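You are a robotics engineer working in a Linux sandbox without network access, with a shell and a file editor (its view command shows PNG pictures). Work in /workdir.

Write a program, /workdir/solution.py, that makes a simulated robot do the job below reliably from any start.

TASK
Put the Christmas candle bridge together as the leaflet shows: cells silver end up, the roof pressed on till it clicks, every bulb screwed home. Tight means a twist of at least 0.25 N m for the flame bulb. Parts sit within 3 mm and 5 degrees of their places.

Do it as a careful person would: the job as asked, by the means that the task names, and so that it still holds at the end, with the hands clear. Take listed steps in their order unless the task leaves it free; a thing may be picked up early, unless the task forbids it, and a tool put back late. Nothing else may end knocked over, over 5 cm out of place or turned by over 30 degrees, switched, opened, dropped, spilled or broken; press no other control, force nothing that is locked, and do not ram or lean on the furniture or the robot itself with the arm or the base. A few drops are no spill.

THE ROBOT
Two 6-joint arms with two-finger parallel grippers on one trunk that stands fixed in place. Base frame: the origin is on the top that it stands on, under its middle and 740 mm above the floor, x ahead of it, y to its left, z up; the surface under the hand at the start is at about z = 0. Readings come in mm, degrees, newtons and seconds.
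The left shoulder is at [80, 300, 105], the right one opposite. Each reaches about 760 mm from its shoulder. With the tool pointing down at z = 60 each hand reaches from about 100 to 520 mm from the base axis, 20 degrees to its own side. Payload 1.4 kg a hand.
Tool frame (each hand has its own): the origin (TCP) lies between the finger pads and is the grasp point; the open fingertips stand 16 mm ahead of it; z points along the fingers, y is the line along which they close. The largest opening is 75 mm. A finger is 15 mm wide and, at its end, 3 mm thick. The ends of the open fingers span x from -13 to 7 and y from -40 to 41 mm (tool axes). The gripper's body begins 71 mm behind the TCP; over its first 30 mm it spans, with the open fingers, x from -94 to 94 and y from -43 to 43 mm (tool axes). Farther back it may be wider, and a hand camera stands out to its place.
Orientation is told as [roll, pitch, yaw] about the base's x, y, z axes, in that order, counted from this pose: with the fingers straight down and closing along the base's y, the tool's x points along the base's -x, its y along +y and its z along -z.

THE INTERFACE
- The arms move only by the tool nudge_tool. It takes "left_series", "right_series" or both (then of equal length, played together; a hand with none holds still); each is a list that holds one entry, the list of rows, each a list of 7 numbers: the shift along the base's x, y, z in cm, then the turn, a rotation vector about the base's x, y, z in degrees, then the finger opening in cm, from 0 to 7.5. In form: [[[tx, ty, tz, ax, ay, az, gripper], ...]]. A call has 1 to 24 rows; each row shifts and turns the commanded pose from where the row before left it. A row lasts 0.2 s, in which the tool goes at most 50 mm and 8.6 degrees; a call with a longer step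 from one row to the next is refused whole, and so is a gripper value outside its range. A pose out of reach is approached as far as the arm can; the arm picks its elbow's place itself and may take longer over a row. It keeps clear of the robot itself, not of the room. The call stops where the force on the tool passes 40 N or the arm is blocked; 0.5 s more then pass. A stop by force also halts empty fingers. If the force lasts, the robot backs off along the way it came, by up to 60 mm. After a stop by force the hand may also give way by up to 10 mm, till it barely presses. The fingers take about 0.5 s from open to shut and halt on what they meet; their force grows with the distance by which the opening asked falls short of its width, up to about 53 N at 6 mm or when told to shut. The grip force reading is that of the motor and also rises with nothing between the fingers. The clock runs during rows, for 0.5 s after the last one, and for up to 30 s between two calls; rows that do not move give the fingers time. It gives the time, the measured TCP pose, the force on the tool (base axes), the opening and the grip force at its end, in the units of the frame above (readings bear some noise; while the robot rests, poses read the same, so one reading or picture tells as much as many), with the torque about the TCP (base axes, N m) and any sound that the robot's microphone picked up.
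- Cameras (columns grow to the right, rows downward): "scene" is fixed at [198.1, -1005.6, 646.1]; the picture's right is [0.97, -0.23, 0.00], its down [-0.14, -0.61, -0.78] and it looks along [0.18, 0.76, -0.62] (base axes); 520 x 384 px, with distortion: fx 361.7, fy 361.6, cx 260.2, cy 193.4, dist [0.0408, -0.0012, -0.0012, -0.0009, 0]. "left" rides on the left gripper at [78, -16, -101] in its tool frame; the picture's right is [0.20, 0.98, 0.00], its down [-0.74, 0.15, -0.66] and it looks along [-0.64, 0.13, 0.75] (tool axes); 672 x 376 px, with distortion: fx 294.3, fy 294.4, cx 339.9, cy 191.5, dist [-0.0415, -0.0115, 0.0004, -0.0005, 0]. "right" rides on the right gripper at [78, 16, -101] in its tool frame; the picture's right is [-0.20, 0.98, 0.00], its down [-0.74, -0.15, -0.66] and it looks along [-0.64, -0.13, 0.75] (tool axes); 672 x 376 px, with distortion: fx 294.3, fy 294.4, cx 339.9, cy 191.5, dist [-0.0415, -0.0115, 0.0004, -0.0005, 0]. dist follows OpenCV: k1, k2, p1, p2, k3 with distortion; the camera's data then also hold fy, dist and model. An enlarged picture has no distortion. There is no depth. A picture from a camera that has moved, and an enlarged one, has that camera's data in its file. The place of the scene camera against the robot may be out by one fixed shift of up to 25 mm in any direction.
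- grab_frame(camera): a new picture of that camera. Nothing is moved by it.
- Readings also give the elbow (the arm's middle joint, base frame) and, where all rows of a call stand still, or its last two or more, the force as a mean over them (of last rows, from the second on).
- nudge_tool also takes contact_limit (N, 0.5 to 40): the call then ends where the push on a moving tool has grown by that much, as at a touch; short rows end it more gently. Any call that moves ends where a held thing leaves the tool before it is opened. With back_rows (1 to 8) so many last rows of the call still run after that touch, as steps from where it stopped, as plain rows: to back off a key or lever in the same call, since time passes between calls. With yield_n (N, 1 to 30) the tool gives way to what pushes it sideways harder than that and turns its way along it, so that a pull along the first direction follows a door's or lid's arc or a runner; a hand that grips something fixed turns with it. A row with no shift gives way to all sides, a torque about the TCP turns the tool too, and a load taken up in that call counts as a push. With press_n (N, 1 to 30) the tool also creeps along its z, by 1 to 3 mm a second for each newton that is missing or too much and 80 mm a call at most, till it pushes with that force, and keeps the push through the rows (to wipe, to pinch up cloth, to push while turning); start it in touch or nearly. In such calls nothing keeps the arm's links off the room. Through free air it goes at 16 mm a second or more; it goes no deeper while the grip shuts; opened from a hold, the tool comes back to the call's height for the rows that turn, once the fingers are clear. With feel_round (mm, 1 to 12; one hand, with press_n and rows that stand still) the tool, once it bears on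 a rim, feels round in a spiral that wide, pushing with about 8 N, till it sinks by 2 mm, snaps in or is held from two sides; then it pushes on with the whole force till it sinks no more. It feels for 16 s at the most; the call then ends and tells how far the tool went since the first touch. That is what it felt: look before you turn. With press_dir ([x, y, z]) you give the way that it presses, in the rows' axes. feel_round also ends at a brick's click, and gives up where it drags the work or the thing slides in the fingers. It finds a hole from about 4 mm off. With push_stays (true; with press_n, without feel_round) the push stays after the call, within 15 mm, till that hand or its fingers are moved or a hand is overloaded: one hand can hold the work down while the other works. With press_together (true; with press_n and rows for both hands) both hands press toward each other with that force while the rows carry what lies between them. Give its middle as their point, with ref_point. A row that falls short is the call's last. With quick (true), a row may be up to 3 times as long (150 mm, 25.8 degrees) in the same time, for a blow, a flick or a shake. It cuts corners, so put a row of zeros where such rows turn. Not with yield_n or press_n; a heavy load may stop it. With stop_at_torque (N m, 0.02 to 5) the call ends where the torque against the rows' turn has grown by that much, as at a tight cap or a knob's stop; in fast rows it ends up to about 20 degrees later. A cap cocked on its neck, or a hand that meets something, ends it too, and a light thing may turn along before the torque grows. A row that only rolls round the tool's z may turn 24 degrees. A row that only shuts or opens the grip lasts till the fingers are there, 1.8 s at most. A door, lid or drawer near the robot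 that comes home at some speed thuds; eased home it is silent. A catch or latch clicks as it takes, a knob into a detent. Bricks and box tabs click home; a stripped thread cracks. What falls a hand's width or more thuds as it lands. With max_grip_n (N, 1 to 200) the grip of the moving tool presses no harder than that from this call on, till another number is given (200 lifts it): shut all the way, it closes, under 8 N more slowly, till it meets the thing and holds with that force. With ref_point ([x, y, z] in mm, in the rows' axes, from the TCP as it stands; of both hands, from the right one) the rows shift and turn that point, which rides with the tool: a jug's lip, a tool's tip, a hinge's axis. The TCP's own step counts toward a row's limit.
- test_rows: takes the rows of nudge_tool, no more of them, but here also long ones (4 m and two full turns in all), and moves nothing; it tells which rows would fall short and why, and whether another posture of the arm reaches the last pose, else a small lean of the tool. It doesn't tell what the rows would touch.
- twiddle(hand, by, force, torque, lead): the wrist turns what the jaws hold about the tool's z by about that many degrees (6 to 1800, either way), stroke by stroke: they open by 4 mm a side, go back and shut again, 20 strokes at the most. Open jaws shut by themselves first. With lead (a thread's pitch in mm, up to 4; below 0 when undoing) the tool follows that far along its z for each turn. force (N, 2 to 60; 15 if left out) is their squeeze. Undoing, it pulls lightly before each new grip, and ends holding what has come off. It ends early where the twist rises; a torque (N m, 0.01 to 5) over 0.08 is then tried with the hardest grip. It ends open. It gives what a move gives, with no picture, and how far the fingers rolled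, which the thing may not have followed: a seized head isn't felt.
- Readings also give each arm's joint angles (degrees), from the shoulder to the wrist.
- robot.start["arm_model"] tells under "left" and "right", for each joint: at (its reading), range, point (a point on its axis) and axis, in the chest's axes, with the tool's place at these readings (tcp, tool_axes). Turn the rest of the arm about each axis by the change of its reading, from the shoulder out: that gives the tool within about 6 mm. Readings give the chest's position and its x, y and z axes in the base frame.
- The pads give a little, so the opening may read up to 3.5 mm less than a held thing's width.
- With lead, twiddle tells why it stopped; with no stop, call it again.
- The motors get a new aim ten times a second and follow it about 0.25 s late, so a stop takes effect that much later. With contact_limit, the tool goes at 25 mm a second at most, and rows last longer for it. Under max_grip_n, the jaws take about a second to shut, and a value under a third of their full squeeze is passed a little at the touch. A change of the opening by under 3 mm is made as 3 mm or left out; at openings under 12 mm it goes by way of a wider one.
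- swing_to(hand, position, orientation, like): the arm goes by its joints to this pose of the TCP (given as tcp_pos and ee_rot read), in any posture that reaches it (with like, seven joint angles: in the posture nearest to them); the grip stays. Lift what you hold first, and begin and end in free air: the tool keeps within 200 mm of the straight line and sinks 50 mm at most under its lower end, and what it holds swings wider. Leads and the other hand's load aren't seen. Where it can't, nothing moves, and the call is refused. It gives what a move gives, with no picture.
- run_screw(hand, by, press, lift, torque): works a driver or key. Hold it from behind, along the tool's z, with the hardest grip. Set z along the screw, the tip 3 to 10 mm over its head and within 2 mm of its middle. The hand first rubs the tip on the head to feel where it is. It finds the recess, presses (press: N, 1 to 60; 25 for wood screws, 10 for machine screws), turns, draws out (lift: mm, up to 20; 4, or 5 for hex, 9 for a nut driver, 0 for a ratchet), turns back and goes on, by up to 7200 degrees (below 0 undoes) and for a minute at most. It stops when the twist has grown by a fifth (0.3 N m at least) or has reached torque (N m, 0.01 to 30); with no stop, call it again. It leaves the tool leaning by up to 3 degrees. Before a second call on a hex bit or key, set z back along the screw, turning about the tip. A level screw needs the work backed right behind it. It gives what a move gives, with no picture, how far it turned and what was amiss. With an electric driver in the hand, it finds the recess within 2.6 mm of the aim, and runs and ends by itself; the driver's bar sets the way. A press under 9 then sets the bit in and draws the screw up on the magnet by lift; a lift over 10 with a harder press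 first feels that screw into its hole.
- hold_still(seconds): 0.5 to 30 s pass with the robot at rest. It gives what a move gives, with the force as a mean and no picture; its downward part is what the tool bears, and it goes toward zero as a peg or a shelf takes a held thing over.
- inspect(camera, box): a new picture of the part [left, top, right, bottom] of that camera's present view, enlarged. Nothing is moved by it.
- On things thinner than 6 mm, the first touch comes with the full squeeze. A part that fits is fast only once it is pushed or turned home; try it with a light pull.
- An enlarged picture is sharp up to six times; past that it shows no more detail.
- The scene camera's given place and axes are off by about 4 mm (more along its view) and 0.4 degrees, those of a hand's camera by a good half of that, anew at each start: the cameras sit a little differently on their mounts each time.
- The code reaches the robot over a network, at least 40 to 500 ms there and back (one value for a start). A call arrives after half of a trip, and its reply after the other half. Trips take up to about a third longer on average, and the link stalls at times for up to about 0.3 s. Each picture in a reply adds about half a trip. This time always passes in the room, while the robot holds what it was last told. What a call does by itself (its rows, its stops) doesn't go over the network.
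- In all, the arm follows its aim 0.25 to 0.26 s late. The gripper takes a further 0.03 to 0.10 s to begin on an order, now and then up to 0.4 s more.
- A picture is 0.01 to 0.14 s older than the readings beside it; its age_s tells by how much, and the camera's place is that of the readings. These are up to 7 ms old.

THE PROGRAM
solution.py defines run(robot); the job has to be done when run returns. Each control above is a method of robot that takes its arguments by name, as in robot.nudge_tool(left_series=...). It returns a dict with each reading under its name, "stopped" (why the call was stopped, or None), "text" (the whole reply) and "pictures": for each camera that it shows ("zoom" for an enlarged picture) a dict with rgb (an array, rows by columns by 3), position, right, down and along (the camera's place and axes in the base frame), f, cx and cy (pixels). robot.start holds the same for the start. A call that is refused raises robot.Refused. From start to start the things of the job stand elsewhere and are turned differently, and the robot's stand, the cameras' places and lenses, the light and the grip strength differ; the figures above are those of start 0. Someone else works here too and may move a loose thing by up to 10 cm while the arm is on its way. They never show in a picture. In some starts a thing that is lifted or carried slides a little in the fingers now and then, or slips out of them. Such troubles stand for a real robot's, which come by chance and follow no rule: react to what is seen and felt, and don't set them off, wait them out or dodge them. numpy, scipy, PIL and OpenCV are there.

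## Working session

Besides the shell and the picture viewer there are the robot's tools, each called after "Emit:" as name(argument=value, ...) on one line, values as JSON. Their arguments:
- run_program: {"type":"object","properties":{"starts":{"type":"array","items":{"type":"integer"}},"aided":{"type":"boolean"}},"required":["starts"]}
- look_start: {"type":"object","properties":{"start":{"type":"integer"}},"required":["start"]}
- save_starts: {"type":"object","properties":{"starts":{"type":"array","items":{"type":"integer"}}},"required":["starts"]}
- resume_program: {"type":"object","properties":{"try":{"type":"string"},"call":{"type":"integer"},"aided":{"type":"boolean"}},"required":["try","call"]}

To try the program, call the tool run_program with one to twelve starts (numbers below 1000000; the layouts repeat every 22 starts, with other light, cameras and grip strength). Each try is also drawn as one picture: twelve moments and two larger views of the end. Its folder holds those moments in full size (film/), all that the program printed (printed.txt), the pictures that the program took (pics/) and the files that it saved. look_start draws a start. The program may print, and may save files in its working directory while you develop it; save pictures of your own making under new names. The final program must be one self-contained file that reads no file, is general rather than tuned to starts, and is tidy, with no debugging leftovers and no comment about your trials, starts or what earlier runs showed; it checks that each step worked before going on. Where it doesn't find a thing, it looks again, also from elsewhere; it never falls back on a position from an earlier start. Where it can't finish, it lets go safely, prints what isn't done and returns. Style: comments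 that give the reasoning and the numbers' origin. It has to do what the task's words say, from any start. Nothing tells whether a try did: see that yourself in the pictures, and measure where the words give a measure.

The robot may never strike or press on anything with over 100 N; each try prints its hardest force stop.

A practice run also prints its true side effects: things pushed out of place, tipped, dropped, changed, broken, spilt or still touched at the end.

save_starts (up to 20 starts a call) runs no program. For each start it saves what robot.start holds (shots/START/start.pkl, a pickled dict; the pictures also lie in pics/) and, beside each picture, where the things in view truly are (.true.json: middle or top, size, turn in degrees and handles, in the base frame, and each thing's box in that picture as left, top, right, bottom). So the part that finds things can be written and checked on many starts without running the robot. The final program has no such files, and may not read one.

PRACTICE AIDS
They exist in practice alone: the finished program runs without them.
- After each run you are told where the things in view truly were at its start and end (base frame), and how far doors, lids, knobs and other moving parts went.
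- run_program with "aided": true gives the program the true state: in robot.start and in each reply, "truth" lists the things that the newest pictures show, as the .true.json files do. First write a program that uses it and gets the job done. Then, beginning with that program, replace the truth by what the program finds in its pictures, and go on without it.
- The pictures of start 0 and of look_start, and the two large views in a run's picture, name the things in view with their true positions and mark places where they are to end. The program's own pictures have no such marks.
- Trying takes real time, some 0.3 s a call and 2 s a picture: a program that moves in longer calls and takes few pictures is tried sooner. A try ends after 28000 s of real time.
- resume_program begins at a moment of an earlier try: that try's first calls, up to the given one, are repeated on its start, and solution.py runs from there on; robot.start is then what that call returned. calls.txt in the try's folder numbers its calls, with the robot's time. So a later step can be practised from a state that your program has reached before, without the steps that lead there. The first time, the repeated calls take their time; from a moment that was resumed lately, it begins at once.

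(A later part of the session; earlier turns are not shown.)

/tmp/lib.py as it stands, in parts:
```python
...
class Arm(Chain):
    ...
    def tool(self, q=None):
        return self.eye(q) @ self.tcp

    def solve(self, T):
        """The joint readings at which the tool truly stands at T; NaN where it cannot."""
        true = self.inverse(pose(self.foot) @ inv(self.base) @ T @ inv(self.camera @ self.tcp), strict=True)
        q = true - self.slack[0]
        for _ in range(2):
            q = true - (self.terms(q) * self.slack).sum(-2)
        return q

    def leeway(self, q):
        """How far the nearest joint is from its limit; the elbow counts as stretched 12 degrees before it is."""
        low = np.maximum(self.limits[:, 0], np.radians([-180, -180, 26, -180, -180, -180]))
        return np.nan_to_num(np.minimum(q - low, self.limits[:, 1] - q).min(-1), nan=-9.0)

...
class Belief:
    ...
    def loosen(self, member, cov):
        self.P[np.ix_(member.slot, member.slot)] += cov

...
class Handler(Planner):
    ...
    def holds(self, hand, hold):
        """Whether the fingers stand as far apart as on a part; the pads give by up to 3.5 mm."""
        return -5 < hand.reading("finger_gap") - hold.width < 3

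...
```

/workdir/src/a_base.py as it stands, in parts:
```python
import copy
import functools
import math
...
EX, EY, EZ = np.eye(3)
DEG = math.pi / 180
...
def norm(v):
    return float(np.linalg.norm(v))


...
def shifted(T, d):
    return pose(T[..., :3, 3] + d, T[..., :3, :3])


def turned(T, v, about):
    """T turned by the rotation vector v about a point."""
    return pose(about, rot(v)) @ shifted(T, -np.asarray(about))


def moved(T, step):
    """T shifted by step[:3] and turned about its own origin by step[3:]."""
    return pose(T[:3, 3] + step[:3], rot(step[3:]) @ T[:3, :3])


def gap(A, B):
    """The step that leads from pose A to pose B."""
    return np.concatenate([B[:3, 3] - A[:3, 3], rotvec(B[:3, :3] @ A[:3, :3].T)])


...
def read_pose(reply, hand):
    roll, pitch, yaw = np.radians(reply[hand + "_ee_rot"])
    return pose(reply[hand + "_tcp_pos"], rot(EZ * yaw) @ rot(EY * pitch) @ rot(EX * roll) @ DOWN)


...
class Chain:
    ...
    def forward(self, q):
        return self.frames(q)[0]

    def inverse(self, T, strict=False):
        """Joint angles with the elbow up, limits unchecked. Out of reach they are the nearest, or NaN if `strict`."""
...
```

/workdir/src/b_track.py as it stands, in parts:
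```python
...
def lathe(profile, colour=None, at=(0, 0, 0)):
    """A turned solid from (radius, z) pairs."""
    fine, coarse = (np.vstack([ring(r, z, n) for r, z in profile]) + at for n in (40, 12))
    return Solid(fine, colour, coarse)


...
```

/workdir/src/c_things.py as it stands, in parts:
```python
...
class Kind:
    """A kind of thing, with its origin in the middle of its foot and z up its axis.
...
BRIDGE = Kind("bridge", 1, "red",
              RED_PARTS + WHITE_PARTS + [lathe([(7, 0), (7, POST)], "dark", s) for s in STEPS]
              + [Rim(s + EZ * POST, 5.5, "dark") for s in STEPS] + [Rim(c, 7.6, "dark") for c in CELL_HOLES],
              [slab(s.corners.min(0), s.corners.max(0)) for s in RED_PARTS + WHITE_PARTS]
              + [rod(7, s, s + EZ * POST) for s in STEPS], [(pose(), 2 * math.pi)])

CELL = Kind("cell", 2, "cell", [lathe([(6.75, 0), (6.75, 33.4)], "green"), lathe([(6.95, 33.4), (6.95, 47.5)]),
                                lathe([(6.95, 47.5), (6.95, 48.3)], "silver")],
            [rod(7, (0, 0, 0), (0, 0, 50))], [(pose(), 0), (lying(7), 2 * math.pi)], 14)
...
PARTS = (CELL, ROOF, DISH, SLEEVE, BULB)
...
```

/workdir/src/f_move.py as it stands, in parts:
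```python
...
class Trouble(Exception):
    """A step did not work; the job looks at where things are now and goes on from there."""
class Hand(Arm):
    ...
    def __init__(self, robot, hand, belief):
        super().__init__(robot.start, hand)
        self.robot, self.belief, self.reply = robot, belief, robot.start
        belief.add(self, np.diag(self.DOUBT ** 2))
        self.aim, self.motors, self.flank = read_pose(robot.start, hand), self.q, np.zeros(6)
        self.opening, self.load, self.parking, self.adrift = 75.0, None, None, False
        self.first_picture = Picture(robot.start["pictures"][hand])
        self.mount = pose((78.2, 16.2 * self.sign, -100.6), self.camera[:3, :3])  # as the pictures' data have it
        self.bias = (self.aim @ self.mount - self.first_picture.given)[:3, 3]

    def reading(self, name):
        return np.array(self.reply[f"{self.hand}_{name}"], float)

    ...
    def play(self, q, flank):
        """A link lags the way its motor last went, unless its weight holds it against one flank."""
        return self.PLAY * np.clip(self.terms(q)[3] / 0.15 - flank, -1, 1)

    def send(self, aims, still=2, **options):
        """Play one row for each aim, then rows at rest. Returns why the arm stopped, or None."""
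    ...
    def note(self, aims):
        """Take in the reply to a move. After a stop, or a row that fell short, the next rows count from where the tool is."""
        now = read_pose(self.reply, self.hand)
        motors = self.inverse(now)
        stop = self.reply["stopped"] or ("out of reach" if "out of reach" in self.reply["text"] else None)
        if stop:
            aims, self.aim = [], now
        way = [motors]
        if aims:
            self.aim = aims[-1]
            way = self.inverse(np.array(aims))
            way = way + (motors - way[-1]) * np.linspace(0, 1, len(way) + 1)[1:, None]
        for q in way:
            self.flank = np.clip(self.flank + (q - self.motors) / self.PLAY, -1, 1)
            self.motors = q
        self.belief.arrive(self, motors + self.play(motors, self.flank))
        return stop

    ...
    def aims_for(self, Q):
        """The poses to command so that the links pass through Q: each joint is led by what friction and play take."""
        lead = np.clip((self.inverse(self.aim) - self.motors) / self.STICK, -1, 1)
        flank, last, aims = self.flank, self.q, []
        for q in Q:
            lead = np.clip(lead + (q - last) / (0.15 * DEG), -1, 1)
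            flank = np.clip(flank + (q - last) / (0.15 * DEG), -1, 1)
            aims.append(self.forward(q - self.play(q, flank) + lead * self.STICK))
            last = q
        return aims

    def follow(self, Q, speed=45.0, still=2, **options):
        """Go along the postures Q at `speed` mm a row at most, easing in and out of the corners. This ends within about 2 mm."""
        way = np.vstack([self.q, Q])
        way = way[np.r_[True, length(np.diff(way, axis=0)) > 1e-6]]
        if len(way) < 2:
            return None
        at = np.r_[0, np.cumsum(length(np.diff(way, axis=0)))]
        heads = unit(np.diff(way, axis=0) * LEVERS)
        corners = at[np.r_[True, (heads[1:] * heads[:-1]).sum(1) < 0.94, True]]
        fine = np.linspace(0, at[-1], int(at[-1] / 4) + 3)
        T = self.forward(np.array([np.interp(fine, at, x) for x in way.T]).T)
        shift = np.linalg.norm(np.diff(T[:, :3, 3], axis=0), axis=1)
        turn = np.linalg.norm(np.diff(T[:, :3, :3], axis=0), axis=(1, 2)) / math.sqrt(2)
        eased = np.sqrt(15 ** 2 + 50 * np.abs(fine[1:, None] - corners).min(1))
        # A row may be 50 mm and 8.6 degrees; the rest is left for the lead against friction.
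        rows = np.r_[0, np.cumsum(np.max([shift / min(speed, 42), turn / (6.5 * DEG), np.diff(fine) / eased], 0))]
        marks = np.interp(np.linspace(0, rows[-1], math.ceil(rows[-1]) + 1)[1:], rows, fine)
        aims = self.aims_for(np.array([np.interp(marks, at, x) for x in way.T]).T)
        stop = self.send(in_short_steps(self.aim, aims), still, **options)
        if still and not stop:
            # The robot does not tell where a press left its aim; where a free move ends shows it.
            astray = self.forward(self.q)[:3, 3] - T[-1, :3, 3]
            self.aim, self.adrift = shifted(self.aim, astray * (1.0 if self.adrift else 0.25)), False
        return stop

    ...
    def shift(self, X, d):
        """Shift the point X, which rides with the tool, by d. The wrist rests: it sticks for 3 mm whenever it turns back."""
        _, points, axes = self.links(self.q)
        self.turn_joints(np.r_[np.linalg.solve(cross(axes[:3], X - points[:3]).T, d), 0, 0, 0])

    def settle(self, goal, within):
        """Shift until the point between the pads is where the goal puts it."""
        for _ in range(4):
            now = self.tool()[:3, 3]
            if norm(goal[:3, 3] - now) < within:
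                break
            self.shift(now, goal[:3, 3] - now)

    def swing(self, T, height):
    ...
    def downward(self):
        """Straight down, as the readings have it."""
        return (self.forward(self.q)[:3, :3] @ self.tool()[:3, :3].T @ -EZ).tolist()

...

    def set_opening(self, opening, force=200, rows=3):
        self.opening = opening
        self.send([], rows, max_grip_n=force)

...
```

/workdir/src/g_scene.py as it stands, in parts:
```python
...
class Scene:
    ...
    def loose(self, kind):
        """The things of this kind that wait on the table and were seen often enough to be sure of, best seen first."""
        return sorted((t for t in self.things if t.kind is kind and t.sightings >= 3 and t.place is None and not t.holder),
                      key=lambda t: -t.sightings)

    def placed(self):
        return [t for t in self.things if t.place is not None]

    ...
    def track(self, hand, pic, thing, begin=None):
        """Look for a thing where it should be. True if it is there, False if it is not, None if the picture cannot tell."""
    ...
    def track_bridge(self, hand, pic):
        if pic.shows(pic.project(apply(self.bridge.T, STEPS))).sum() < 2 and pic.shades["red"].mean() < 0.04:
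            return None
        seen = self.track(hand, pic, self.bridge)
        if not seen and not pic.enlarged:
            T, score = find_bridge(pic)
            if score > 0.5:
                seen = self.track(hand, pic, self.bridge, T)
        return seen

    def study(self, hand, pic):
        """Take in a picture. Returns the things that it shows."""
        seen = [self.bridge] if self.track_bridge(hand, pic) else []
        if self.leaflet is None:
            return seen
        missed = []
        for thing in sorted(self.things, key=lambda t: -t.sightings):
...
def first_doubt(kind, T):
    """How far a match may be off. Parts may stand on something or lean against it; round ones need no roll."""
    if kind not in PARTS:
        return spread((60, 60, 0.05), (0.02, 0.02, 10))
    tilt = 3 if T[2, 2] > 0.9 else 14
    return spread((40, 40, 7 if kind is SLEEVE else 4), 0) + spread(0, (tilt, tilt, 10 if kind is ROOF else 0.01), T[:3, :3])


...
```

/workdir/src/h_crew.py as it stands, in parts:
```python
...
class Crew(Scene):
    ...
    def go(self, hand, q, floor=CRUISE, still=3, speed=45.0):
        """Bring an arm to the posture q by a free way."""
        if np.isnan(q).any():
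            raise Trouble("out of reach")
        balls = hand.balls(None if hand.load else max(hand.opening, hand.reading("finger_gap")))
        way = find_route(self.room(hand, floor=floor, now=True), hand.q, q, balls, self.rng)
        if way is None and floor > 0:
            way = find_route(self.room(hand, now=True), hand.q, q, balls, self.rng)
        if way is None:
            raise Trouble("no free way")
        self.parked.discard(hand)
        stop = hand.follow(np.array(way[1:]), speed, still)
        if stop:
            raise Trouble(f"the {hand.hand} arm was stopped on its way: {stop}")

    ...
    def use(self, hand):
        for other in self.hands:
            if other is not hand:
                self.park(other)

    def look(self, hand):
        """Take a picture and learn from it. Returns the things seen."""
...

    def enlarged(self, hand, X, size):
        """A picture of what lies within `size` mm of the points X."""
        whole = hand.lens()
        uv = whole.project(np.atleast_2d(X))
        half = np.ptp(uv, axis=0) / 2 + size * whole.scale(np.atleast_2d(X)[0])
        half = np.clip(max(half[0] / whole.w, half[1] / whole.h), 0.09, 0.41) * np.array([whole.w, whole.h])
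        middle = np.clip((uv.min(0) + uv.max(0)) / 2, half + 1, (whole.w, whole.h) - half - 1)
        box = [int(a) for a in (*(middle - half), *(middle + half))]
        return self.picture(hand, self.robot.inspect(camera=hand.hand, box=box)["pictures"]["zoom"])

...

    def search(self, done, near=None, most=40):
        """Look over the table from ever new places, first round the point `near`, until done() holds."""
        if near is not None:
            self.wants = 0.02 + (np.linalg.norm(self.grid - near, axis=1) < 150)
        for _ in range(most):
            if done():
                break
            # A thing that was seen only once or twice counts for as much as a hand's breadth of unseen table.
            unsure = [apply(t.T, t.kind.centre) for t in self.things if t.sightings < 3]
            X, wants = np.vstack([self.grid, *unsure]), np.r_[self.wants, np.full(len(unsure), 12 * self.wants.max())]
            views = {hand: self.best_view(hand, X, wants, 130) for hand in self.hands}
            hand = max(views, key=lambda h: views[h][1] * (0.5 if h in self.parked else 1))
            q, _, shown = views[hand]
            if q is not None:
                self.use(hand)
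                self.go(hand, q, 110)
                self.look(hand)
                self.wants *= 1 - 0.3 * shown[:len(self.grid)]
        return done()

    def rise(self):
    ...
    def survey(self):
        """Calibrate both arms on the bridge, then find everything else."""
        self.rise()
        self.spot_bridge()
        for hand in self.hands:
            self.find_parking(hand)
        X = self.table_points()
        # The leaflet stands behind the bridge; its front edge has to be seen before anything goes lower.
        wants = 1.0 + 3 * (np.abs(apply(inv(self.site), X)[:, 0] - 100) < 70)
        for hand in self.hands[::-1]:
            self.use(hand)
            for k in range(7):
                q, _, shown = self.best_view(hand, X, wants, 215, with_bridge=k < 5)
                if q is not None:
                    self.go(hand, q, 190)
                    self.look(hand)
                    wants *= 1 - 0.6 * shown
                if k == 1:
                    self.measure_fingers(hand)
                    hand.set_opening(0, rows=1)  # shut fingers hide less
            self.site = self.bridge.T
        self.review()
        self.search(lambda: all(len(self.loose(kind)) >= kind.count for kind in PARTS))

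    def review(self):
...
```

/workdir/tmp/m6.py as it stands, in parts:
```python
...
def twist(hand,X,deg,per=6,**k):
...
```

View /workdir/start0/pics/000_scene.png

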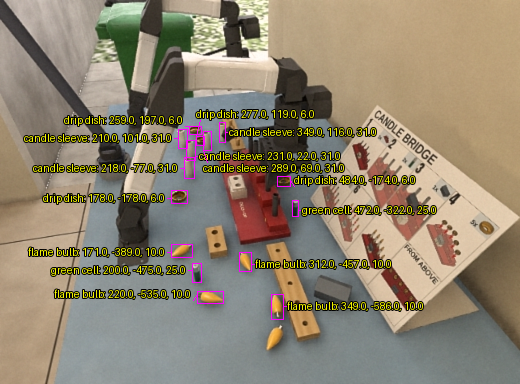

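```bash
cd /workdir && grep -v "sight\|swing\|checkpoint" runs/024_start5/dev.txt | cut -c1-200 | head -130
```

```text
[53] bulb 1 cost 0.4
[53] take bulb right [160.0, -402.0, 10.0] tilt 90 lean 75 w 20.6
[61]   taken [-0.7, -0.0, -0.0, 0.0, -0.7, 0.1] 56/56 F[-0.5, -0.8, -0.6] M[0.02, 0.02, 0.03] gap 19.8 gf 16.5  
[64] lean 74
[70]   press 5  1.6 [1.0, 2.4, -5.6] tilt [0.0, -1.6] F[-6.2, -3.4, 7.8] M[0.01, 0.09, -0.03] gap 20.0 gf 17.2  
[72]   press 5 (8,) 0.0 [0.5, 0.8, -4.9] tilt [0.0, -1.0] F[-6.6, -2.6, 6.0] M[-0.01, 0.03, -0.02] gap 20.0 gf 17.3  
[76]   bulb 104 114 [-0.5, -0.2, 4.6] [-1.5, -1.4]
[76] left [(0, 35), (0, 35), (0, 35), (0, 35), (0, 35), (0, 35), (0, 35), (0, 35), (0, 35), (0, 35)]
[76] right [(11, 33), (24, 20), (22, 21), (20, 22), (19, 22), (18, 23), (18, 23), (16, 25), (15, 25), (14, 26)]
[76] screw right lean 5 n 13
[79]   bulb 90 90 [-1.0, -0.7, 4.9] [0.5, 0.3]
[82]  stroke 0 F[-1.5, 1.8, -0.5] M[-0.03, -0.01, -0.03] gap 19.7 gf 23.7  
[83]   twist 40.0 got [0.5, 0.5, -1.2, -0.3, -0.1, -38.8] z 132.6 F[-3.8, 0.3, 4.4] M[0.16, -0.05, 0.03] gap 19.7 gf 24.0   mean [-3.43, 0.49, 4.75]
[84]   twist 40.0 got [0.9, -0.1, -0.1, -0.2, 0.1, -39.9] z 132.5 F[-2.0, -0.4, 6.8] M[0.08, -0.09, 0.05] gap 19.7 gf 24.0   mean [1.45, -0.34, 8.71]
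[85]   twist 40.0 got [0.4, -0.6, 0.4, -0.1, 0.5, -40.0] z 132.9 F[2.4, -0.4, 4.8] M[0.07, -0.36, 0.05] gap 19.8 gf 24.1   mean [2.02, -1.27, 4.11]
[87]   bulb 90 93 [-0.2, 1.0, 3.7] [0.5, -0.8]
[93]  stroke 1 F[-0.6, -0.9, 0.7] M[0.03, 0.01, 0.01] gap 19.7 gf 21.7  
[94]   twist 40.0 got [0.2, 0.5, -1.1, -0.1, -0.7, -38.7] z 131.2 F[-1.9, -0.4, 4.3] M[0.14, 0.11, 0.06] gap 19.7 gf 21.5   mean [-1.95, -0.11, 4.96]
[95]   twist 40.0 got [1.0, 0.0, 0.2, 0.1, 0.1, -40.1] z 131.4 F[-3.3, -0.2, 1.8] M[0.08, -0.17, 0.06] gap 19.7 gf 22.3   mean [-1.77, -0.1, 2.97]
[96]   twist 40.0 got [0.7, 0.1, 0.3, 0.1, -0.0, -39.9] z 131.8 F[2.4, -1.3, 4.7] M[-0.03, -0.21, 0.01] gap 19.7 gf 22.3   mean [2.78, -1.57, 4.38]
[98]   bulb 93 95 [-0.3, 0.9, 3.1] [0.6, -1.2]
[101]  stroke 2 F[-5.3, -0.4, -1.1] M[0.03, -0.15, 0.0] gap 19.8 gf 23.5  
[102]   twist 40.0 got [0.3, 1.9, -1.5, -0.2, -0.8, -38.4] z 129.9 F[-2.7, -1.7, 5.0] M[0.14, -0.02, 0.05] gap 19.8 gf 23.6   mean [-3.24, -0.67, 4.74]
[103]   twist 40.0 got [0.5, -0.7, 0.6, -0.2, -0.3, -40.2] z 130.6 F[-4.7, -0.6, -0.1] M[0.12, -0.01, 0.07] gap 19.8 gf 23.5   mean [-0.47, -1.01, 3.77]
[104]   twist 40.0 got [0.6, -0.5, -0.1, 0.2, 0.2, -40.0] z 130.5 F[1.5, -1.3, 5.6] M[0.02, -0.24, 0.03] gap 19.8 gf 24.1   mean [2.02, -1.8, 4.06]
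[106]   bulb 89 92 [-0.3, 1.1, 2.8] [0.4, -1.0]
[109]  stroke 3 F[4.2, -1.3, 1.8] M[0.0, 0.15, -0.03] gap 19.6 gf 22.2  
[110]   twist 40.0 got [0.7, 1.4, -1.8, -0.1, -1.1, -38.4] z 129.6 F[-2.1, -0.8, 5.7] M[0.2, 0.17, 0.11] gap 19.6 gf 22.3   mean [-1.78, -0.95, 5.54]
[111]   twist 40.0 got [0.2, -0.8, 0.1, 0.2, -0.1, -40.0] z 129.7 F[-1.8, -0.4, 5.3] M[0.01, -0.04, 0.05] gap 19.6 gf 22.0   mean [-0.06, -0.91, 6.27]
[112]   twist 40.0 got [0.4, -0.6, 0.6, 0.2, -0.2, -40.0] z 130.3 F[3.1, -2.1, 4.2] M[-0.07, -0.05, 0.05] gap 19.6 gf 21.5   mean [3.16, -1.9, 4.16]
[114]   bulb 90 93 [-0.3, 1.3, 2.5] [0.4, -1.1]
[120]  stroke 4 F[-0.5, 0.7, 1.6] M[-0.02, 0.02, 0.02] gap 19.8 gf 23.9  
[121]   twist 40.0 got [0.8, 1.1, -0.4, -0.0, 0.1, -38.8] z 131.0 F[-1.9, 0.1, 2.6] M[0.12, -0.09, 0.05] gap 19.8 gf 22.9   mean [-3.7, -0.04, 3.03]
[122]   twist 40.0 got [0.6, -0.0, 0.3, -0.1, -0.3, -40.0] z 131.2 F[-1.4, -0.4, 1.0] M[0.05, -0.01, 0.05] gap 19.8 gf 24.1   mean [0.81, -0.55, 4.38]
[123]   twist 40.0 got [0.7, -0.5, -0.2, -0.0, 0.4, -39.8] z 131.0 F[1.3, -1.3, 4.5] M[0.02, -0.41, 0.03] gap 19.8 gf 23.5   mean [1.22, -1.03, 3.92]
[125]   bulb 93 94 [-0.3, 1.0, 1.4] [0.4, -1.2]
[127]  stroke 5 F[4.6, -0.2, 1.7] M[-0.01, 0.09, -0.05] gap 19.7 gf 23.1  
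[128]   twist 40.0 got [1.2, 1.2, -1.2, 0.0, -1.2, -38.4] z 128.2 F[-1.7, -1.3, 4.3] M[0.22, 0.18, 0.04] gap 19.7 gf 23.4   mean [-1.54, -0.84, 4.52]
[129]   twist 40.0 got [-0.1, -2.3, 0.1, 0.5, -0.0, -40.2] z 128.2 F[-3.0, -1.0, -0.5] M[0.02, -0.02, 0.06] gap 19.7 gf 22.8   mean [1.54, -1.15, 6.06]
[130]   twist 40.0 got [-0.3, -0.8, 0.4, -0.0, -0.3, -40.3] z 128.7 F[3.4, -2.7, 5.8] M[-0.07, 0.12, 0.05] gap 19.7 gf 23.0   mean [3.71, -1.98, 4.76]
[132]   bulb 90 93 [-0.3, 1.1, 0.9] [0.4, -1.0]
[138]  stroke 6 F[-3.4, 0.9, 0.2] M[-0.08, -0.08, -0.01] gap 19.7 gf 22.9  
[139]   twist 40.0 got [0.6, 0.4, -0.8, -0.0, -0.6, -38.6] z 129.3 F[-3.0, -0.3, 5.9] M[0.22, 0.11, 0.04] gap 19.7 gf 22.7   mean [-2.31, -0.5, 4.69]
[140]   twist 40.0 got [0.6, -0.6, 0.4, -0.1, -0.1, -40.1] z 129.8 F[-1.3, -0.3, 3.1] M[0.08, 0.02, 0.02] gap 19.7 gf 23.0   mean [1.31, -1.44, 7.5]
[141]   twist 40.0 got [-0.9, -1.2, 0.1, 0.2, 0.1, -40.0] z 129.9 F[-0.4, -1.5, 1.3] M[0.11, -0.06, 0.09] gap 19.7 gf 22.7   mean [0.74, -1.69, 3.12]
[143]   bulb 87 90 [-0.3, 1.1, 0.5] [0.4, -0.9]
[145]  stroke 7 F[3.7, -0.3, 1.1] M[-0.06, 0.02, 0.0] gap 19.8 gf 23.7  
[146]   twist 40.0 got [0.5, 1.5, -1.4, -0.1, -0.6, -38.4] z 128.0 F[-0.3, -1.8, 5.5] M[0.18, 0.11, 0.06] gap 19.8 gf 23.9   mean [-1.93, -0.41, 4.73]
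[147]   twist 40.0 got [0.9, -1.5, -0.2, -0.2, -0.2, -38.8] z 127.9 F[3.0, -1.9, 9.9] M[0.05, 0.05, 0.25] gap 19.6 gf 22.4   mean [-0.9, -1.21, 3.95]
[148]   twist 40.0 got [-0.2, 0.5, 0.2, 0.3, -0.2, -39.5] z 128.1 F[3.8, -2.3, 4.6] M[0.09, -0.01, 0.36] gap 19.7 gf 23.3   mean [3.43, -2.02, 4.13]
[150]   bulb 89 91 [-0.4, 0.8, -0.1] [0.4, -1.3]
[154]  stroke 8 F[-0.1, -1.0, -0.3] M[-0.01, -0.02, -0.02] gap 19.7 gf 23.3  
[155]   !! right stopped in row 4 (right hand): the torque grew by the amount asked; the commanded pose is now the measured one F[2.2, 0.6, 4.8] M[0.0, 0.15, -0.17] gap 19.9 gf 23.6 stopped in row 4 (
[155]   twist 40.0 got [0.7, 1.3, -0.5, -0.1, -0.5, -13.1] z 129.7 F[2.2, 0.6, 4.8] M[0.0, 0.15, -0.17] gap 19.9 gf 23.6 stopped in row 4 (right hand): the torque grew by the amount asked; the command
[157]   bulb 97 97 [-0.9, -0.4, -0.3] [1.3, 0.6]
[158] bulb 3 cost 3.1
[158] take bulb right [339.0, -466.0, 10.0] tilt 90 lean -55 w 20.6
[166]   taken [-0.6, -0.8, 0.9, 0.2, 0.5, 1.6] 50/53 F[-0.7, -0.2, -1.8] M[0.03, -0.04, -0.05] gap 20.0 gf 17.7  
[166] lay [75.0, -102.0, 19.0] 5.045479874663935 3.103995665566412
[170]   press 3  4.6  F[0.5, -0.5, 4.8] M[-0.08, 0.03, 0.06] gap 19.9 gf 17.7  
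[173] bulb 3 cost 0.1
[173] take bulb right [102.0, -85.0, 10.0] tilt 90 lean 60 w 20.6
[183]   taken [-0.4, -0.1, -1.0, 0.8, 0.0, 0.5] 72/74 F[-0.3, 0.0, -2.5] M[0.04, 0.01, -0.01] gap 20.0 gf 16.5  
[187] lean 59
[197]   press 5  3.8 [-0.5, 2.5, -6.1] tilt [-0.6, -1.8] F[-1.1, -5.3, 8.1] M[-0.03, 0.11, 0.0] gap 20.0 gf 17.3  
[199]   press 5 (8,) 0.1 [1.0, 2.3, -5.0] tilt [-0.6, -1.5] F[-3.9, -3.9, 6.6] M[0.08, 0.0, 0.0] gap 20.0 gf 17.6  
[203]   bulb 114 116 [0.6, 1.4, 4.0] [-0.8, -2.7]
[203] left [(0, 35), (0, 35), (0, 35), (0, 35), (0, 35), (0, 35), (0, 35), (0, 35), (0, 35), (0, 35)]
[203] right [(0, 35), (0, 35), (5, 28), (11, 25), (13, 24), (14, 24), (15, 23), (15, 23), (15, 23), (15, 23)]
[203] screw right lean 20 n 13
[206]   bulb 103 103 [-0.1, 0.0, 2.9] [1.2, 1.5]
[210]  stroke 0 F[1.4, 0.2, 0.5] M[0.03, 0.01, -0.02] gap 19.8 gf 23.8  
[211]   twist 40.0 got [-1.7, 1.5, -0.6, -0.1, 0.0, -39.2] z 178.9 F[1.6, 0.5, 5.9] M[-0.01, -0.03, 0.02] gap 19.8 gf 23.8   mean [2.2, 0.28, 5.47]
[212]   twist 40.0 got [0.0, 2.2, -0.9, -0.4, 0.3, -39.8] z 178.0 F[-2.4, -1.1, 4.2] M[0.08, -0.09, 0.06] gap 19.8 gf 24.0   mean [-4.68, -1.35, 2.33]
[213]   twist 40.0 got [1.5, 1.4, -0.2, -0.2, -0.0, -40.2] z 177.9 F[1.0, 1.0, 10.9] M[0.0, 0.1, 0.03] gap 19.8 gf 24.0   mean [-2.6, -0.44, 7.08]
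[215]   bulb 108 108 [-0.2, 0.5, 3.2] [1.6, -1.8]
[218]  stroke 1 F[-3.6, -0.2, 0.3] M[-0.07, -0.01, -0.08] gap 19.8 gf 22.4  
[219]   twist 40.0 got [-2.5, 1.9, -0.4, 0.1, -0.2, -38.8] z 177.7 F[2.7, -0.9, 5.2] M[0.05, 0.03, 0.06] gap 19.8 gf 22.5   mean [2.6, -0.68, 4.98]
[220]   twist 40.0 got [-0.3, 2.5, -1.2, -0.1, -0.1, -39.9] z 176.5 F[0.1, -0.5, 12.3] M[0.0, 0.11, 0.03] gap 19.8 gf 22.2   mean [-2.63, -1.38, 6.74]
[221]   twist 40.0 got [2.0, 2.1, 0.2, -0.0, 0.0, -39.9] z 176.7 F[-3.8, -1.0, 4.5] M[0.0, 0.1, 0.04] gap 19.8 gf 22.3   mean [-3.76, -1.03, 5.24]
[223]   bulb 109 110 [-0.3, 0.5, 2.6] [1.9, -2.1]
[228]  stroke 2 F[-0.2, 0.3, -0.4] M[-0.01, 0.05, -0.01] gap 19.8 gf 22.7  
[229]   twist 40.0 got [-2.1, 1.8, -0.5, 0.2, -0.8, -39.3] z 178.0 F[-2.8, -2.0, -0.3] M[0.16, 0.1, 0.04] gap 19.9 gf 22.9   mean [1.24, -1.35, 3.27]
[230]   twist 40.0 got [-0.2, 2.0, -1.0, -0.1, -0.1, -39.7] z 177.0 F[0.9, -1.9, 8.6] M[0.1, 0.06, 0.05] gap 19.9 gf 23.3   mean [-1.09, -1.55, 6.56]
[231]   twist 40.0 got [1.9, 2.0, -0.3, 0.1, -0.2, -39.9] z 176.7 F[-1.7, -0.9, 4.1] M[0.04, 0.02, 0.03] gap 19.8 gf 23.4   mean [-3.06, -2.16, 4.67]
[233]   bulb 110 110 [-0.6, 0.9, 2.3] [1.8, -2.0]
[237]  stroke 3 F[4.3, 0.4, 2.6] M[-0.06, 0.23, 0.01] gap 19.8 gf 23.7  
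[238]   twist 40.0 got [-1.3, 1.3, -0.8, 0.3, -0.2, -39.0] z 178.9 F[2.6, 0.1, 5.6] M[0.03, 0.03, 0.06] gap 19.8 gf 23.1   mean [2.96, -0.5, 5.39]
[239]   twist 40.0 got [0.0, 1.8, -0.8, -0.0, -0.4, -40.0] z 178.1 F[-0.6, 0.0, 11.4] M[0.04, 0.14, 0.04] gap 19.8 gf 22.7   mean [-1.22, -1.21, 7.02]
[240]   twist 40.0 got [1.8, 1.4, 0.0, 0.1, -0.0, -40.0] z 178.1 F[-3.3, -1.3, 3.6] M[0.05, -0.14, 0.07] gap 19.8 gf 23.0   mean [-2.72, -2.09, 5.03]
[242]   bulb 110 110 [-0.5, 0.8, 1.6] [1.6, -1.8]
[248]  stroke 4 F[-3.3, -0.1, -0.8] M[-0.02, -0.01, 0.03] gap 19.8 gf 22.1  
[249]   twist 40.0 got [-2.1, 1.7, -0.8, 0.0, -0.4, -39.2] z 175.6 F[-4.2, -1.5, 0.9] M[0.07, -0.02, 0.06] gap 19.8 gf 23.0   mean [0.7, -1.47, 3.52]
[250]   twist 40.0 got [-0.2, 2.6, -1.3, 0.0, -0.6, -39.6] z 174.3 F[-3.8, -1.5, 6.0] M[0.02, 0.09, 0.08] gap 19.8 gf 22.3   mean [-2.96, -1.43, 6.41]
[251]   twist 40.0 got [1.7, 2.1, 0.2, 0.1, 0.1, -39.7] z 174.5 F[0.6, -0.3, 11.0] M[0.04, 0.1, 0.07] gap 19.8 gf 22.4   mean [-1.96, -1.19, 6.43]
[253]   bulb 110 110 [-0.6, 0.9, 1.1] [1.8, -2.0]
[257]  stroke 5 F[4.7, 0.6, 1.2] M[-0.04, 0.01, -0.04] gap 19.9 gf 23.8  
[258]   twist 40.0 got [-1.3, 2.0, -0.8, 0.1, -0.2, -39.0] z 177.4 F[2.6, -0.2, 4.9] M[0.05, 0.02, 0.07] gap 19.9 gf 23.6   mean [2.51, -0.56, 5.1]
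[259]   twist 40.0 got [-0.3, 1.6, -1.0, 0.0, -0.3, -40.1] z 176.4 F[-4.8, -2.4, 6.1] M[0.09, 0.11, 0.06] gap 19.9 gf 23.6   mean [-3.72, -2.29, 5.38]
[260]   twist 40.0 got [1.8, 2.0, -0.1, -0.4, 0.1, -40.1] z 176.3 F[-4.8, -1.9, 4.1] M[0.16, -0.09, 0.04] gap 19.9 gf 23.9   mean [-4.1, -2.42, 5.08]
[262]   bulb 109 109 [-0.6, 0.9, 0.5] [1.7, -1.8]
[266]  stroke 6 F[4.3, 1.0, 1.7] M[-0.06, 0.24, 0.01] gap 19.7 gf 22.7  
[267]   twist 40.0 got [-0.7, 1.4, -0.6, 0.4, -0.4, -39.3] z 175.9 F[1.2, -0.7, 2.7] M[0.1, 0.1, 0.02] gap 19.7 gf 22.6   mean [2.7, -0.31, 5.0]
[268]   twist 40.0 got [-0.1, 1.5, -1.3, 0.1, -0.4, -39.8] z 174.5 F[-3.0, -1.7, 7.1] M[0.04, 0.16, 0.08] gap 19.7 gf 22.5   mean [-2.25, -1.18, 5.24]
[269]   twist 40.0 got [1.2, 1.4, -0.1, 0.1, -0.1, -40.1] z 174.4 F[-2.5, -2.2, 4.9] M[0.03, 0.11, 0.04] gap 19.7 gf 22.2   mean [-3.22, -1.47, 5.42]
[271]   bulb 107 107 [-0.5, 0.7, -0.2] [1.5, -1.7]
[275]  stroke 7 F[4.1, 0.6, 0.7] M[-0.02, 0.08, -0.01] gap 19.8 gf 24.0  
[276]   twist 40.0 got [-1.5, 1.7, -1.2, 0.3, -0.6, -39.0] z 174.7 F[-0.7, -0.6, 0.5] M[0.12, 0.03, 0.04] gap 19.8 gf 24.0   mean [0.51, -1.05, 0.52]
[277]   twist 40.0 got [-0.6, 1.7, -0.9, -0.5, -0.2, -39.0] z 173.8 F[-1.0, -0.3, 6.8] M[0.06, 0.02, 0.25] gap 19.8 gf 23.6   mean [-1.82, -1.23, 6.16]
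[278]   twist 40.0 got [1.8, 1.7, -0.4, 0.1, -0.2, -39.9] z 173.4 F[-3.1, -2.2, 3.0] M[0.11, -0.09, 0.28] gap 19.7 gf 22.3   mean [-3.01, -2.18, 4.34]
[280]   bulb 110 110 [-0.5, 0.7, -0.5] [1.8, -1.9]
[283]  stroke 8 F[-2.1, -0.6, -0.6] M[0.05, -0.03, -0.09] gap 19.8 gf 23.4  
[284]   !! right stopped in row 4 (right hand): the torque grew by the amount asked; the commanded pose is now the measured one F[-2.7, -0.6, -0.4] M[0.05, 0.0, -0.22] gap 19.9 gf 23.7 stopped in row 
[284]   twist 40.0 got [-0.2, -0.4, -0.4, 0.2, -0.5, -16.6] z 174.6 F[-2.7, -0.6, -0.4] M[0.05, 0.0, -0.22] gap 19.9 gf 23.7 stopped in row 4 (right hand): the torque grew by the amount asked; the com
[286]   bulb 103 109 [-0.7, -1.0, -0.7] [1.9, 1.9]
[287] cell 1 cost 1.3
[287] take cell right [247.0, -278.0, -0.0] tilt 0 lean 5 w 14
[295]   taken [-0.5, -0.1, -1.3, 0.0, 0.8, 1.3] 80/96 F[-0.2, 0.3, -1.8] M[-0.02, -0.04, -0.06] gap 13.0 gf 18.2  
[295] thread cell 1 lean 6
[314]   press 5  5.1 [-0.3, -1.4, -8.9] tilt [1.5, 0.4] F[-0.1, -0.3, 1.6] M[0.01, 0.05, 0.0] gap 12.8 gf 22.9  
[316]   press 8 (12,) 23.4 [0.4, -1.3, -32.0] tilt [1.4, 0.7] F[-0.1, 1.4, 10.5] M[0.1, 0.06, 0.0] gap 12.8 gf 23.2  
[317]   press 8 (4,) -0.1 [0.5, -0.9, -31.9] tilt [1.3, 0.7] F[-1.5, 0.3, 8.5] M[0.01, 0.07, 0.0] gap 12.8 gf 23.5  
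[320]   done 45 51 [-0.0, -0.5, -1.8] [-1.7, 2.3]
[320] dish 5 cost 1.2
[320] take dish right [228.0, 48.0, 0.0] tilt 0 lean 15 w 41.3
[330]   taken [0.6, -0.2, -0.7, 0.5, 2.9, 1.3] 100/121 F[0.0, 0.6, -3.4] M[-0.01, -0.04, -0.06] gap 40.9 gf 16.5  
[330] thread dish 5 lean 18
[345]   press 5  7.6 [-0.4, -0.5, -11.1] tilt [1.9, 1.2] F[0.2, 0.8, 1.8] M[0.02, 0.04, -0.02] gap 40.9 gf 16.6  
[347]   press 8 (23,) 56.3 [0.2, 0.4, -67.0] tilt [1.9, 1.4] F[-3.4, -1.8, 6.0] M[0.0, -0.1, 0.03] gap 41.0 gf 17.3  
[350]   done 37 59 [1.6, 2.2, -1.9] [2.5, 0.6]
```

```bash
cd /workdir && for d in runs/023_start*; do echo $d; awk '/thread the roof/{f=1} f{print} /done/{f=0}' $d/dev.txt | cut -c1-170 | tail -7; done; sed -n 1,200p dev.py
```

```text
runs/023_start0
[198]   press 5 {'feel_round': 3} [0.4, 0.3, -4.9] tilt [-0.0, -2.7] F[0.3, 1.2, 4.2] M[-0.11, -0.1, -0.01] gap 42.8 gf 31.3 stopped in row 3 (right hand): it sank and be
[200]   press 12  [0.5, 0.3, -6.2] tilt [-0.1, -2.7] F[0.4, -0.1, 14.0] M[-0.09, 0.08, 0.01] gap 42.8 gf 52.6  
[201]   !! right None F[-0.7, 0.0, 18.6] M[-0.11, 0.01, 0.0] gap 42.8 gf 52.2  {'heard': 'snap'}
[201]   press 18  [0.0, 0.2, -7.3] tilt [-0.1, -2.7] F[-0.7, 0.0, 18.6] M[-0.11, 0.01, 0.0] gap 42.8 gf 52.2  {'heard': 'snap'}
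[202]   press 24  [-0.8, 0.3, -8.3] tilt [-0.1, -2.8] F[-0.5, 0.6, 23.8] M[-0.16, 0.5, 0.11] gap 42.8 gf 52.5  
[203]   press 30  [-2.4, -0.3, -11.7] tilt [0.2, -2.7] F[-0.2, -1.0, 26.8] M[-0.13, 0.72, 0.18] gap 42.8 gf 52.3  
[206]   done 148 172 [0.2, -0.5, 1.2] [-0.7, 2.0]
runs/023_start13
[198]   !! right stopped in row 3 (right hand): it sank and bears again, or is held from two sides; the commanded pose is now the measured one F[-5.5, -2.5, -0.4] M[0.23,
[198]   press 5 {'feel_round': 3} [0.3, 1.4, -7.7] tilt [0.4, 0.6] F[-5.5, -2.5, -0.4] M[0.23, -0.57, -0.01] gap 42.5 gf 27.7 stopped in row 3 (right hand): it sank and b
[200]   press 12  [-0.2, 1.5, -8.6] tilt [0.6, 0.6] F[-2.5, -1.2, 16.0] M[0.07, -0.1, 0.06] gap 42.5 gf 54.8  
[201]   press 18  [-0.2, 1.5, -8.8] tilt [0.6, 0.6] F[-0.3, -1.0, 19.9] M[0.03, 0.03, 0.04] gap 42.5 gf 55.2  
[202]   press 24  [-0.9, 1.3, -9.7] tilt [0.6, 0.6] F[0.8, -2.1, 23.3] M[0.01, 0.55, 0.16] gap 42.5 gf 55.0  
[203]   press 30  [-2.2, 0.9, -12.3] tilt [1.0, 0.7] F[4.5, -1.1, 28.1] M[-0.12, 1.18, 0.31] gap 42.5 gf 55.2  
[206]   done 125 152 [0.1, -0.4, 0.9] [-0.6, 1.4]
runs/023_start14
[297]   !! right None F[1.2, 2.8, 9.9] M[-0.19, 0.38, -0.03] gap 42.6 gf 44.3  {'heard': 'snap'}
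[297]   press 12  [0.5, 0.4, -7.3] tilt [-1.0, -2.1] F[1.2, 2.8, 9.9] M[-0.19, 0.38, -0.03] gap 42.6 gf 44.3  {'heard': 'snap'}
[298]   press 18  [0.3, 0.5, -8.3] tilt [-1.1, -2.4] F[1.4, 3.3, 18.7] M[-0.18, 0.68, 0.03] gap 42.6 gf 44.4  
[299]   press 24  [-0.1, -0.1, -9.9] tilt [-1.1, -2.4] F[1.2, 1.4, 23.7] M[-0.17, 0.66, 0.03] gap 42.6 gf 44.7  
[300]   press 30  [-0.8, -1.0, -11.8] tilt [-1.3, -2.5] F[-0.4, 1.8, 28.4] M[-0.15, 0.69, 0.03] gap 42.6 gf 44.3  
[301]   !! right out of reach F[-0.4, 0.6, 0.4] M[0.01, 0.0, -0.03] gap 50.7 gf 0.1  {'right hand out of reach, approached as far as the arm can': "row 1 (row 1: the arm 
[303]   done 139 156 [0.2, -0.2, 0.9] [-0.6, 1.8]
runs/023_start5
[211]   press 5 {'feel_round': 3} [-0.0, 1.5, -4.8] tilt [1.1, -0.3] F[-2.7, -2.4, 5.8] M[0.06, -0.03, -0.01] gap 42.5 gf 28.2  {'the right tool went since the first touc
[213]   !! right None F[-0.2, -2.0, 11.2] M[0.05, -0.3, 0.05] gap 42.4 gf 47.5  {'heard': 'snap'}
[213]   press 12  [-0.3, 1.1, -6.4] tilt [1.2, -0.2] F[-0.2, -2.0, 11.2] M[0.05, -0.3, 0.05] gap 42.4 gf 47.5  {'heard': 'snap'}
[214]   press 18  [-0.6, 0.8, -7.1] tilt [1.0, -0.2] F[0.0, -3.3, 19.7] M[-0.04, 0.02, 0.11] gap 42.4 gf 47.4  
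[215]   press 24  [-1.1, 0.7, -7.6] tilt [1.0, -0.2] F[0.4, -2.1, 23.3] M[-0.21, 0.38, 0.17] gap 42.4 gf 47.1  
[216]   press 30  [-2.6, 0.3, -10.7] tilt [1.2, -0.1] F[1.3, -0.9, 26.4] M[-0.51, 0.51, 0.05] gap 42.4 gf 47.3  
[219]   done 157 175 [-0.2, 0.3, 1.1] [0.7, -2.1]
runs/023_start6
import sys,pickle,json,glob,os,time,re
import numpy as np, cv2
np.set_printoptions(suppress=True,linewidth=200,precision=2)
from tools import sheet
def load(*names):
    g={}
    exec(compile(''.join(open(f'/workdir/src/{n}.py').read() for n in names)+open('/workdir/tmp/rec.py').read(),'lib','exec'),g)
    return g
def loadpic(path):
    d=json.load(open(path[:-4]+'.json')); d['rgb']=cv2.cvtColor(cv2.imread(path),cv2.COLOR_BGR2RGB); return d
def overlay(g,pic,items,k=1,others=(),check=True):
    im=cv2.resize(cv2.cvtColor(pic.rgb.clip(0,255).astype(np.uint8),cv2.COLOR_RGB2BGR),None,fx=k,fy=k,interpolation=cv2.INTER_CUBIC)
    for pieces,T in items:
        X,uv,n,o=g['edge_points'](pic,pieces,T,others,4)
        if not len(X): continue
        d,good=g['find_edges'](pic,uv,n,np.array([str(s.colour) for s in pieces])[o],3)
        for p,a,b in zip(uv,d,good):
            cv2.circle(im,tuple(np.round(((p+.5)*k-.5)*8).astype(int).tolist()),8,(0,255,0) if b and abs(a)<1.3 else (255,0,255),-1,shift=3)
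    return im
ALL=[os.path.basename(f)[:-3] for f in sorted(glob.glob('/workdir/src/[a-z]_*.py'))]
def draw(g,c,pic,k=1.0):
    im=cv2.resize(cv2.cvtColor(pic.rgb.clip(0,255).astype(np.uint8),cv2.COLOR_RGB2BGR),None,fx=k,fy=k,interpolation=cv2.INTER_CUBIC)
    for t in c.things+[c.leaflet]*bool(c.leaflet):
        T=c.where(t); p=None
        for s in t.kind.pieces:
            C=pic.outline(s.corners,T)
            if C is not None:
                p=((pic.pixels(C).clip(-4e3,4e3)+.5)*k-.5); cv2.polylines(im,[np.round(p*8).astype(np.int32)],True,(0,255,0) if t.sightings>2 else (255,0,255),1,cv2.LINE_AA,3)
        if p is not None and t.kind.name not in('bridge','leaflet'): cv2.putText(im,t.kind.name[:6]+str(t.sightings),tuple((p.max(0)).astype(int).tolist()),0,.4,(0,255,255),1,cv2.LINE_AA)
    return im

class LazyPic(dict):
    def __missing__(s,k):
        if k!='rgb': raise KeyError(k)
        return cv2.cvtColor(cv2.imread(s.path),cv2.COLOR_BGR2RGB)
def loadlog(run):
    D=pickle.load(open(f'/workdir/runs/{run}/log.pkl','rb'))
    fs=sorted((f for f in glob.glob(f'/workdir/runs/{run}/pics/*.png') if not os.path.basename(f).startswith('000')),key=lambda f:int(os.path.basename(f).split('_')[0]))
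    P=[(r['pictures'],c) for n,k,r,_ in D['log'] for c in r.get('pictures',{})]
    for (d,c),f in zip(P,fs[len(fs)-len(P):]):
        assert c in f; d[c]=LazyPic(d[c]); d[c].path=f
    return D
```

```bash
cd /workdir && mkdir -p old/v024 && cp src/*.py old/v024/ && python3 - <<'EOF'
import re
def sub(path, a, b):
    s=open(path).read(); assert s.count(a)==1,(path,a,s.count(a)); open(path,'w').write(s.replace(a,b))
f='src/f_move.py'
sub(f,'''        self.opening, self.load, self.parking, self.adrift = 75.0, None, None, False
''','''        self.opening, self.load, self.parking, self.adrift, self.heard = 75.0, None, None, False, ""
''')
sub(f,'''        now = read_pose(self.reply, self.hand)
        motors = self.inverse(now)
        stop = self.reply["stopped"] or ("out of reach" if "out of reach" in self.reply["text"] else None)
        if stop:
            aims, self.aim = [], now
        way = [motors]
''','''        self.heard += str(self.reply.get("heard") or "")
        stop = self.reply["stopped"] or ("out of reach" if "out of reach" in self.reply["text"] else None)
        if stop:
            self.reply = self.robot.hold_still(seconds=0.7)  # such a reply comes while the arm still moves
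            aims, self.aim, self.adrift = [], read_pose(self.reply, self.hand), True
        motors = self.inverse(read_pose(self.reply, self.hand))
        way = [motors]
''')
sub(f,'''            aims.append(self.forward(q - self.play(q, flank) + lead * self.STICK))
''','''            aims.append(self.forward(np.clip(q - self.play(q, flank) + lead * self.STICK, *self.limits.T)))
''')
sub(f,'''            astray = self.forward(self.q)[:3, 3] - T[-1, :3, 3]
            self.aim, self.adrift = shifted(self.aim, astray * (1.0 if self.adrift else 0.25)), False
''','''            astray = gap(T[-1], self.forward(self.q))
            if norm(astray[:3]) > (20 if self.adrift else 7) or norm(astray[3:]) > 3 * DEG:
                self.aim, self.adrift = moved(self.aim, astray), True
                return "it ended far from its aim"
            self.aim, self.adrift = shifted(self.aim, astray[:3] * (1.0 if self.adrift else 0.25)), False
''')
sub(f,'''        """Shift until the point between the pads is where the goal puts it."""
        for _ in range(4):
            now = self.tool()[:3, 3]
            if norm(goal[:3, 3] - now) < within:
                break
            self.shift(now, goal[:3, 3] - now)
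''','''        """Shift until the point between the pads is where the goal puts it. A miss that stays means that it has met something."""
        for most in (9, 5, 4, 3.5):
            now = self.tool()[:3, 3]
            if norm(goal[:3, 3] - now) < within:
                break
            if norm(goal[:3, 3] - now) > most:
                raise Trouble(f"the {self.hand} hand does not get to its place")
            self.shift(now, goal[:3, 3] - now)
''')
sub(f,'''    def set_opening(self''','''    def twist(self, X, turn, force):
        """Turn about the upright through X, pressing down with this force. Returns the torque against the turn."""
        start = self.tool()
        shares = np.linspace(0, 1, math.ceil(abs(turn) / (6 * DEG)) + 1)
        T = self.forward(self.solve(np.array([turned(start, EZ * turn * s, X) for s in shares])))
        if np.isnan(T).any():
            raise Trouble("the turn is out of reach")
        stop = self.send([moved(self.aim, gap(T[0], row)) for row in T[1:]], press_n=force, press_dir=self.downward())
        self.adrift = True
        if stop:
            raise Trouble(f"the {self.hand} hand was stopped: {stop}")
        return -np.sign(turn) * self.reading("ft_torque")[2]

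    def set_opening(self''')

f='src/g_scene.py'
sub(f,'''            if score > 0.5:
                seen = self.track(hand, pic, self.bridge, T)
        return seen
''','''            if score > 0.5:
                seen = self.track(hand, pic, self.bridge, T)
            if score > 0.5 and not seen:  # it may have been pushed
                sure = self.belief.P.copy()
                self.belief.loosen(self.bridge, first_doubt(BRIDGE, T))
                seen = self.track(hand, pic, self.bridge, T)
                if not seen:
                    self.belief.P = sure
        return seen
''')

f='src/h_crew.py'
sub(f,'''        if np.isnan(q).any():
            raise Trouble("out of reach")
''','''        if hand.leeway(q) < 0:
            raise Trouble("out of reach")
''')
sub(f,'''    def search(self, done, near=None, most=40):
        """Look over the table from ever new places, first round the point `near`, until done() holds."""
        if near is not None:
            self.wants = 0.02 + (np.linalg.norm(self.grid - near, axis=1) < 150)
        for _ in range(most):
            if done():
                break
''','''    def all_found(self):
        return all(len(self.loose(kind)) + sum(t.kind is kind for t in self.placed()) >= kind.count for kind in PARTS)

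    def search(self, near=None, least=0, most=40):
        """Look over the table from ever new places, first round the point `near`, until no part is missing."""
        if near is not None:
            self.wants = 0.02 + (np.linalg.norm((self.grid - near)[:, :2], axis=1) < 130)
        for k in range(most):
            if k >= least and self.all_found():
                break
''')
sub(f,'''                self.use(hand)
                self.go(hand, q, 110)
                self.look(hand)
                self.wants *= 1 - 0.3 * shown[:len(self.grid)]
        return done()
''','''                self.look_from(hand, q, 110)
                self.wants *= 1 - 0.3 * shown[:len(self.grid)]
''')
sub(f,'''    def enlarged(self, hand''','''    def look_from(self, hand, q, floor):
        """Look from the posture q; where the arm does not get there, what it sees instead will do."""
        self.use(hand)
        with contextlib.suppress(Trouble):
            self.go(hand, q, floor)
        self.look(hand)

    def enlarged(self, hand''')
sub(f,'''                    self.go(hand, q, 190)
                    self.look(hand)
''','''                    self.look_from(hand, q, 190)
''')
sub(f,'''        self.search(lambda: all(len(self.loose(kind)) >= kind.count for kind in PARTS))
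''','''        self.search()
''')
sub('src/a_base.py','import copy\n','import contextlib\nimport copy\n')

f='src/c_things.py'
sub(f,'''CELL = Kind("cell", 2, "cell", [lathe([(6.75, 0), (6.75, 33.4)], "green"), lathe([(6.95, 33.4), (6.95, 47.5)]),
                                lathe([(6.95, 47.5), (6.95, 48.3)], "silver")],''','''CELL = Kind("cell", 2, "cell", [lathe([(6.85, 0), (6.85, 33.4)], "green"), lathe([(6.95, 33.4), (6.95, 47.5)]),
                                lathe([(6.95, 47.5), (6.95, 48.3)], "silver")],''')
EOF
grep -n "Rim" src/b_track.py; ls runs/024_start5/*done* runs/023*/*done*
```

```text
31:class Rim:
209:        if isinstance(s, Rim) and s.facing * unit(eye - s.centre)[2] < 0.25:
runs/023_start0/d0099_done.jpg
runs/023_start0/d0152_done.jpg
runs/023_start0/d0206_done.jpg
runs/023_start0/d0244_done.jpg
runs/023_start0/d0327_done.jpg
runs/023_start0/d0406_done.jpg
runs/023_start0/d0437_done.jpg
runs/023_start0/d0461_done.jpg
runs/023_start13/d0100_done.jpg
runs/023_start13/d0150_done.jpg
runs/023_start13/d0206_done.jpg
runs/023_start13/d0263_done.jpg
runs/023_start13/d0299_done.jpg
runs/023_start13/d0362_done.jpg
runs/023_start13/d0395_done.jpg
runs/023_start13/d0446_done.jpg
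runs/023_start14/d0183_done.jpg
runs/023_start14/d0240_done.jpg
runs/023_start14/d0303_done.jpg
runs/023_start14/d0324_done.jpg
runs/023_start14/d0380_done.jpg
runs/023_start14/d0437_done.jpg
runs/023_start14/d0476_done.jpg
runs/023_start14/d0529_done.jpg
runs/023_start5/d0108_done.jpg
runs/023_start5/d0155_done.jpg
runs/023_start5/d0219_done.jpg
runs/024_start5/d0320_done.jpg
runs/024_start5/d0350_done.jpg
runs/024_start5/d0372_done.jpg
```

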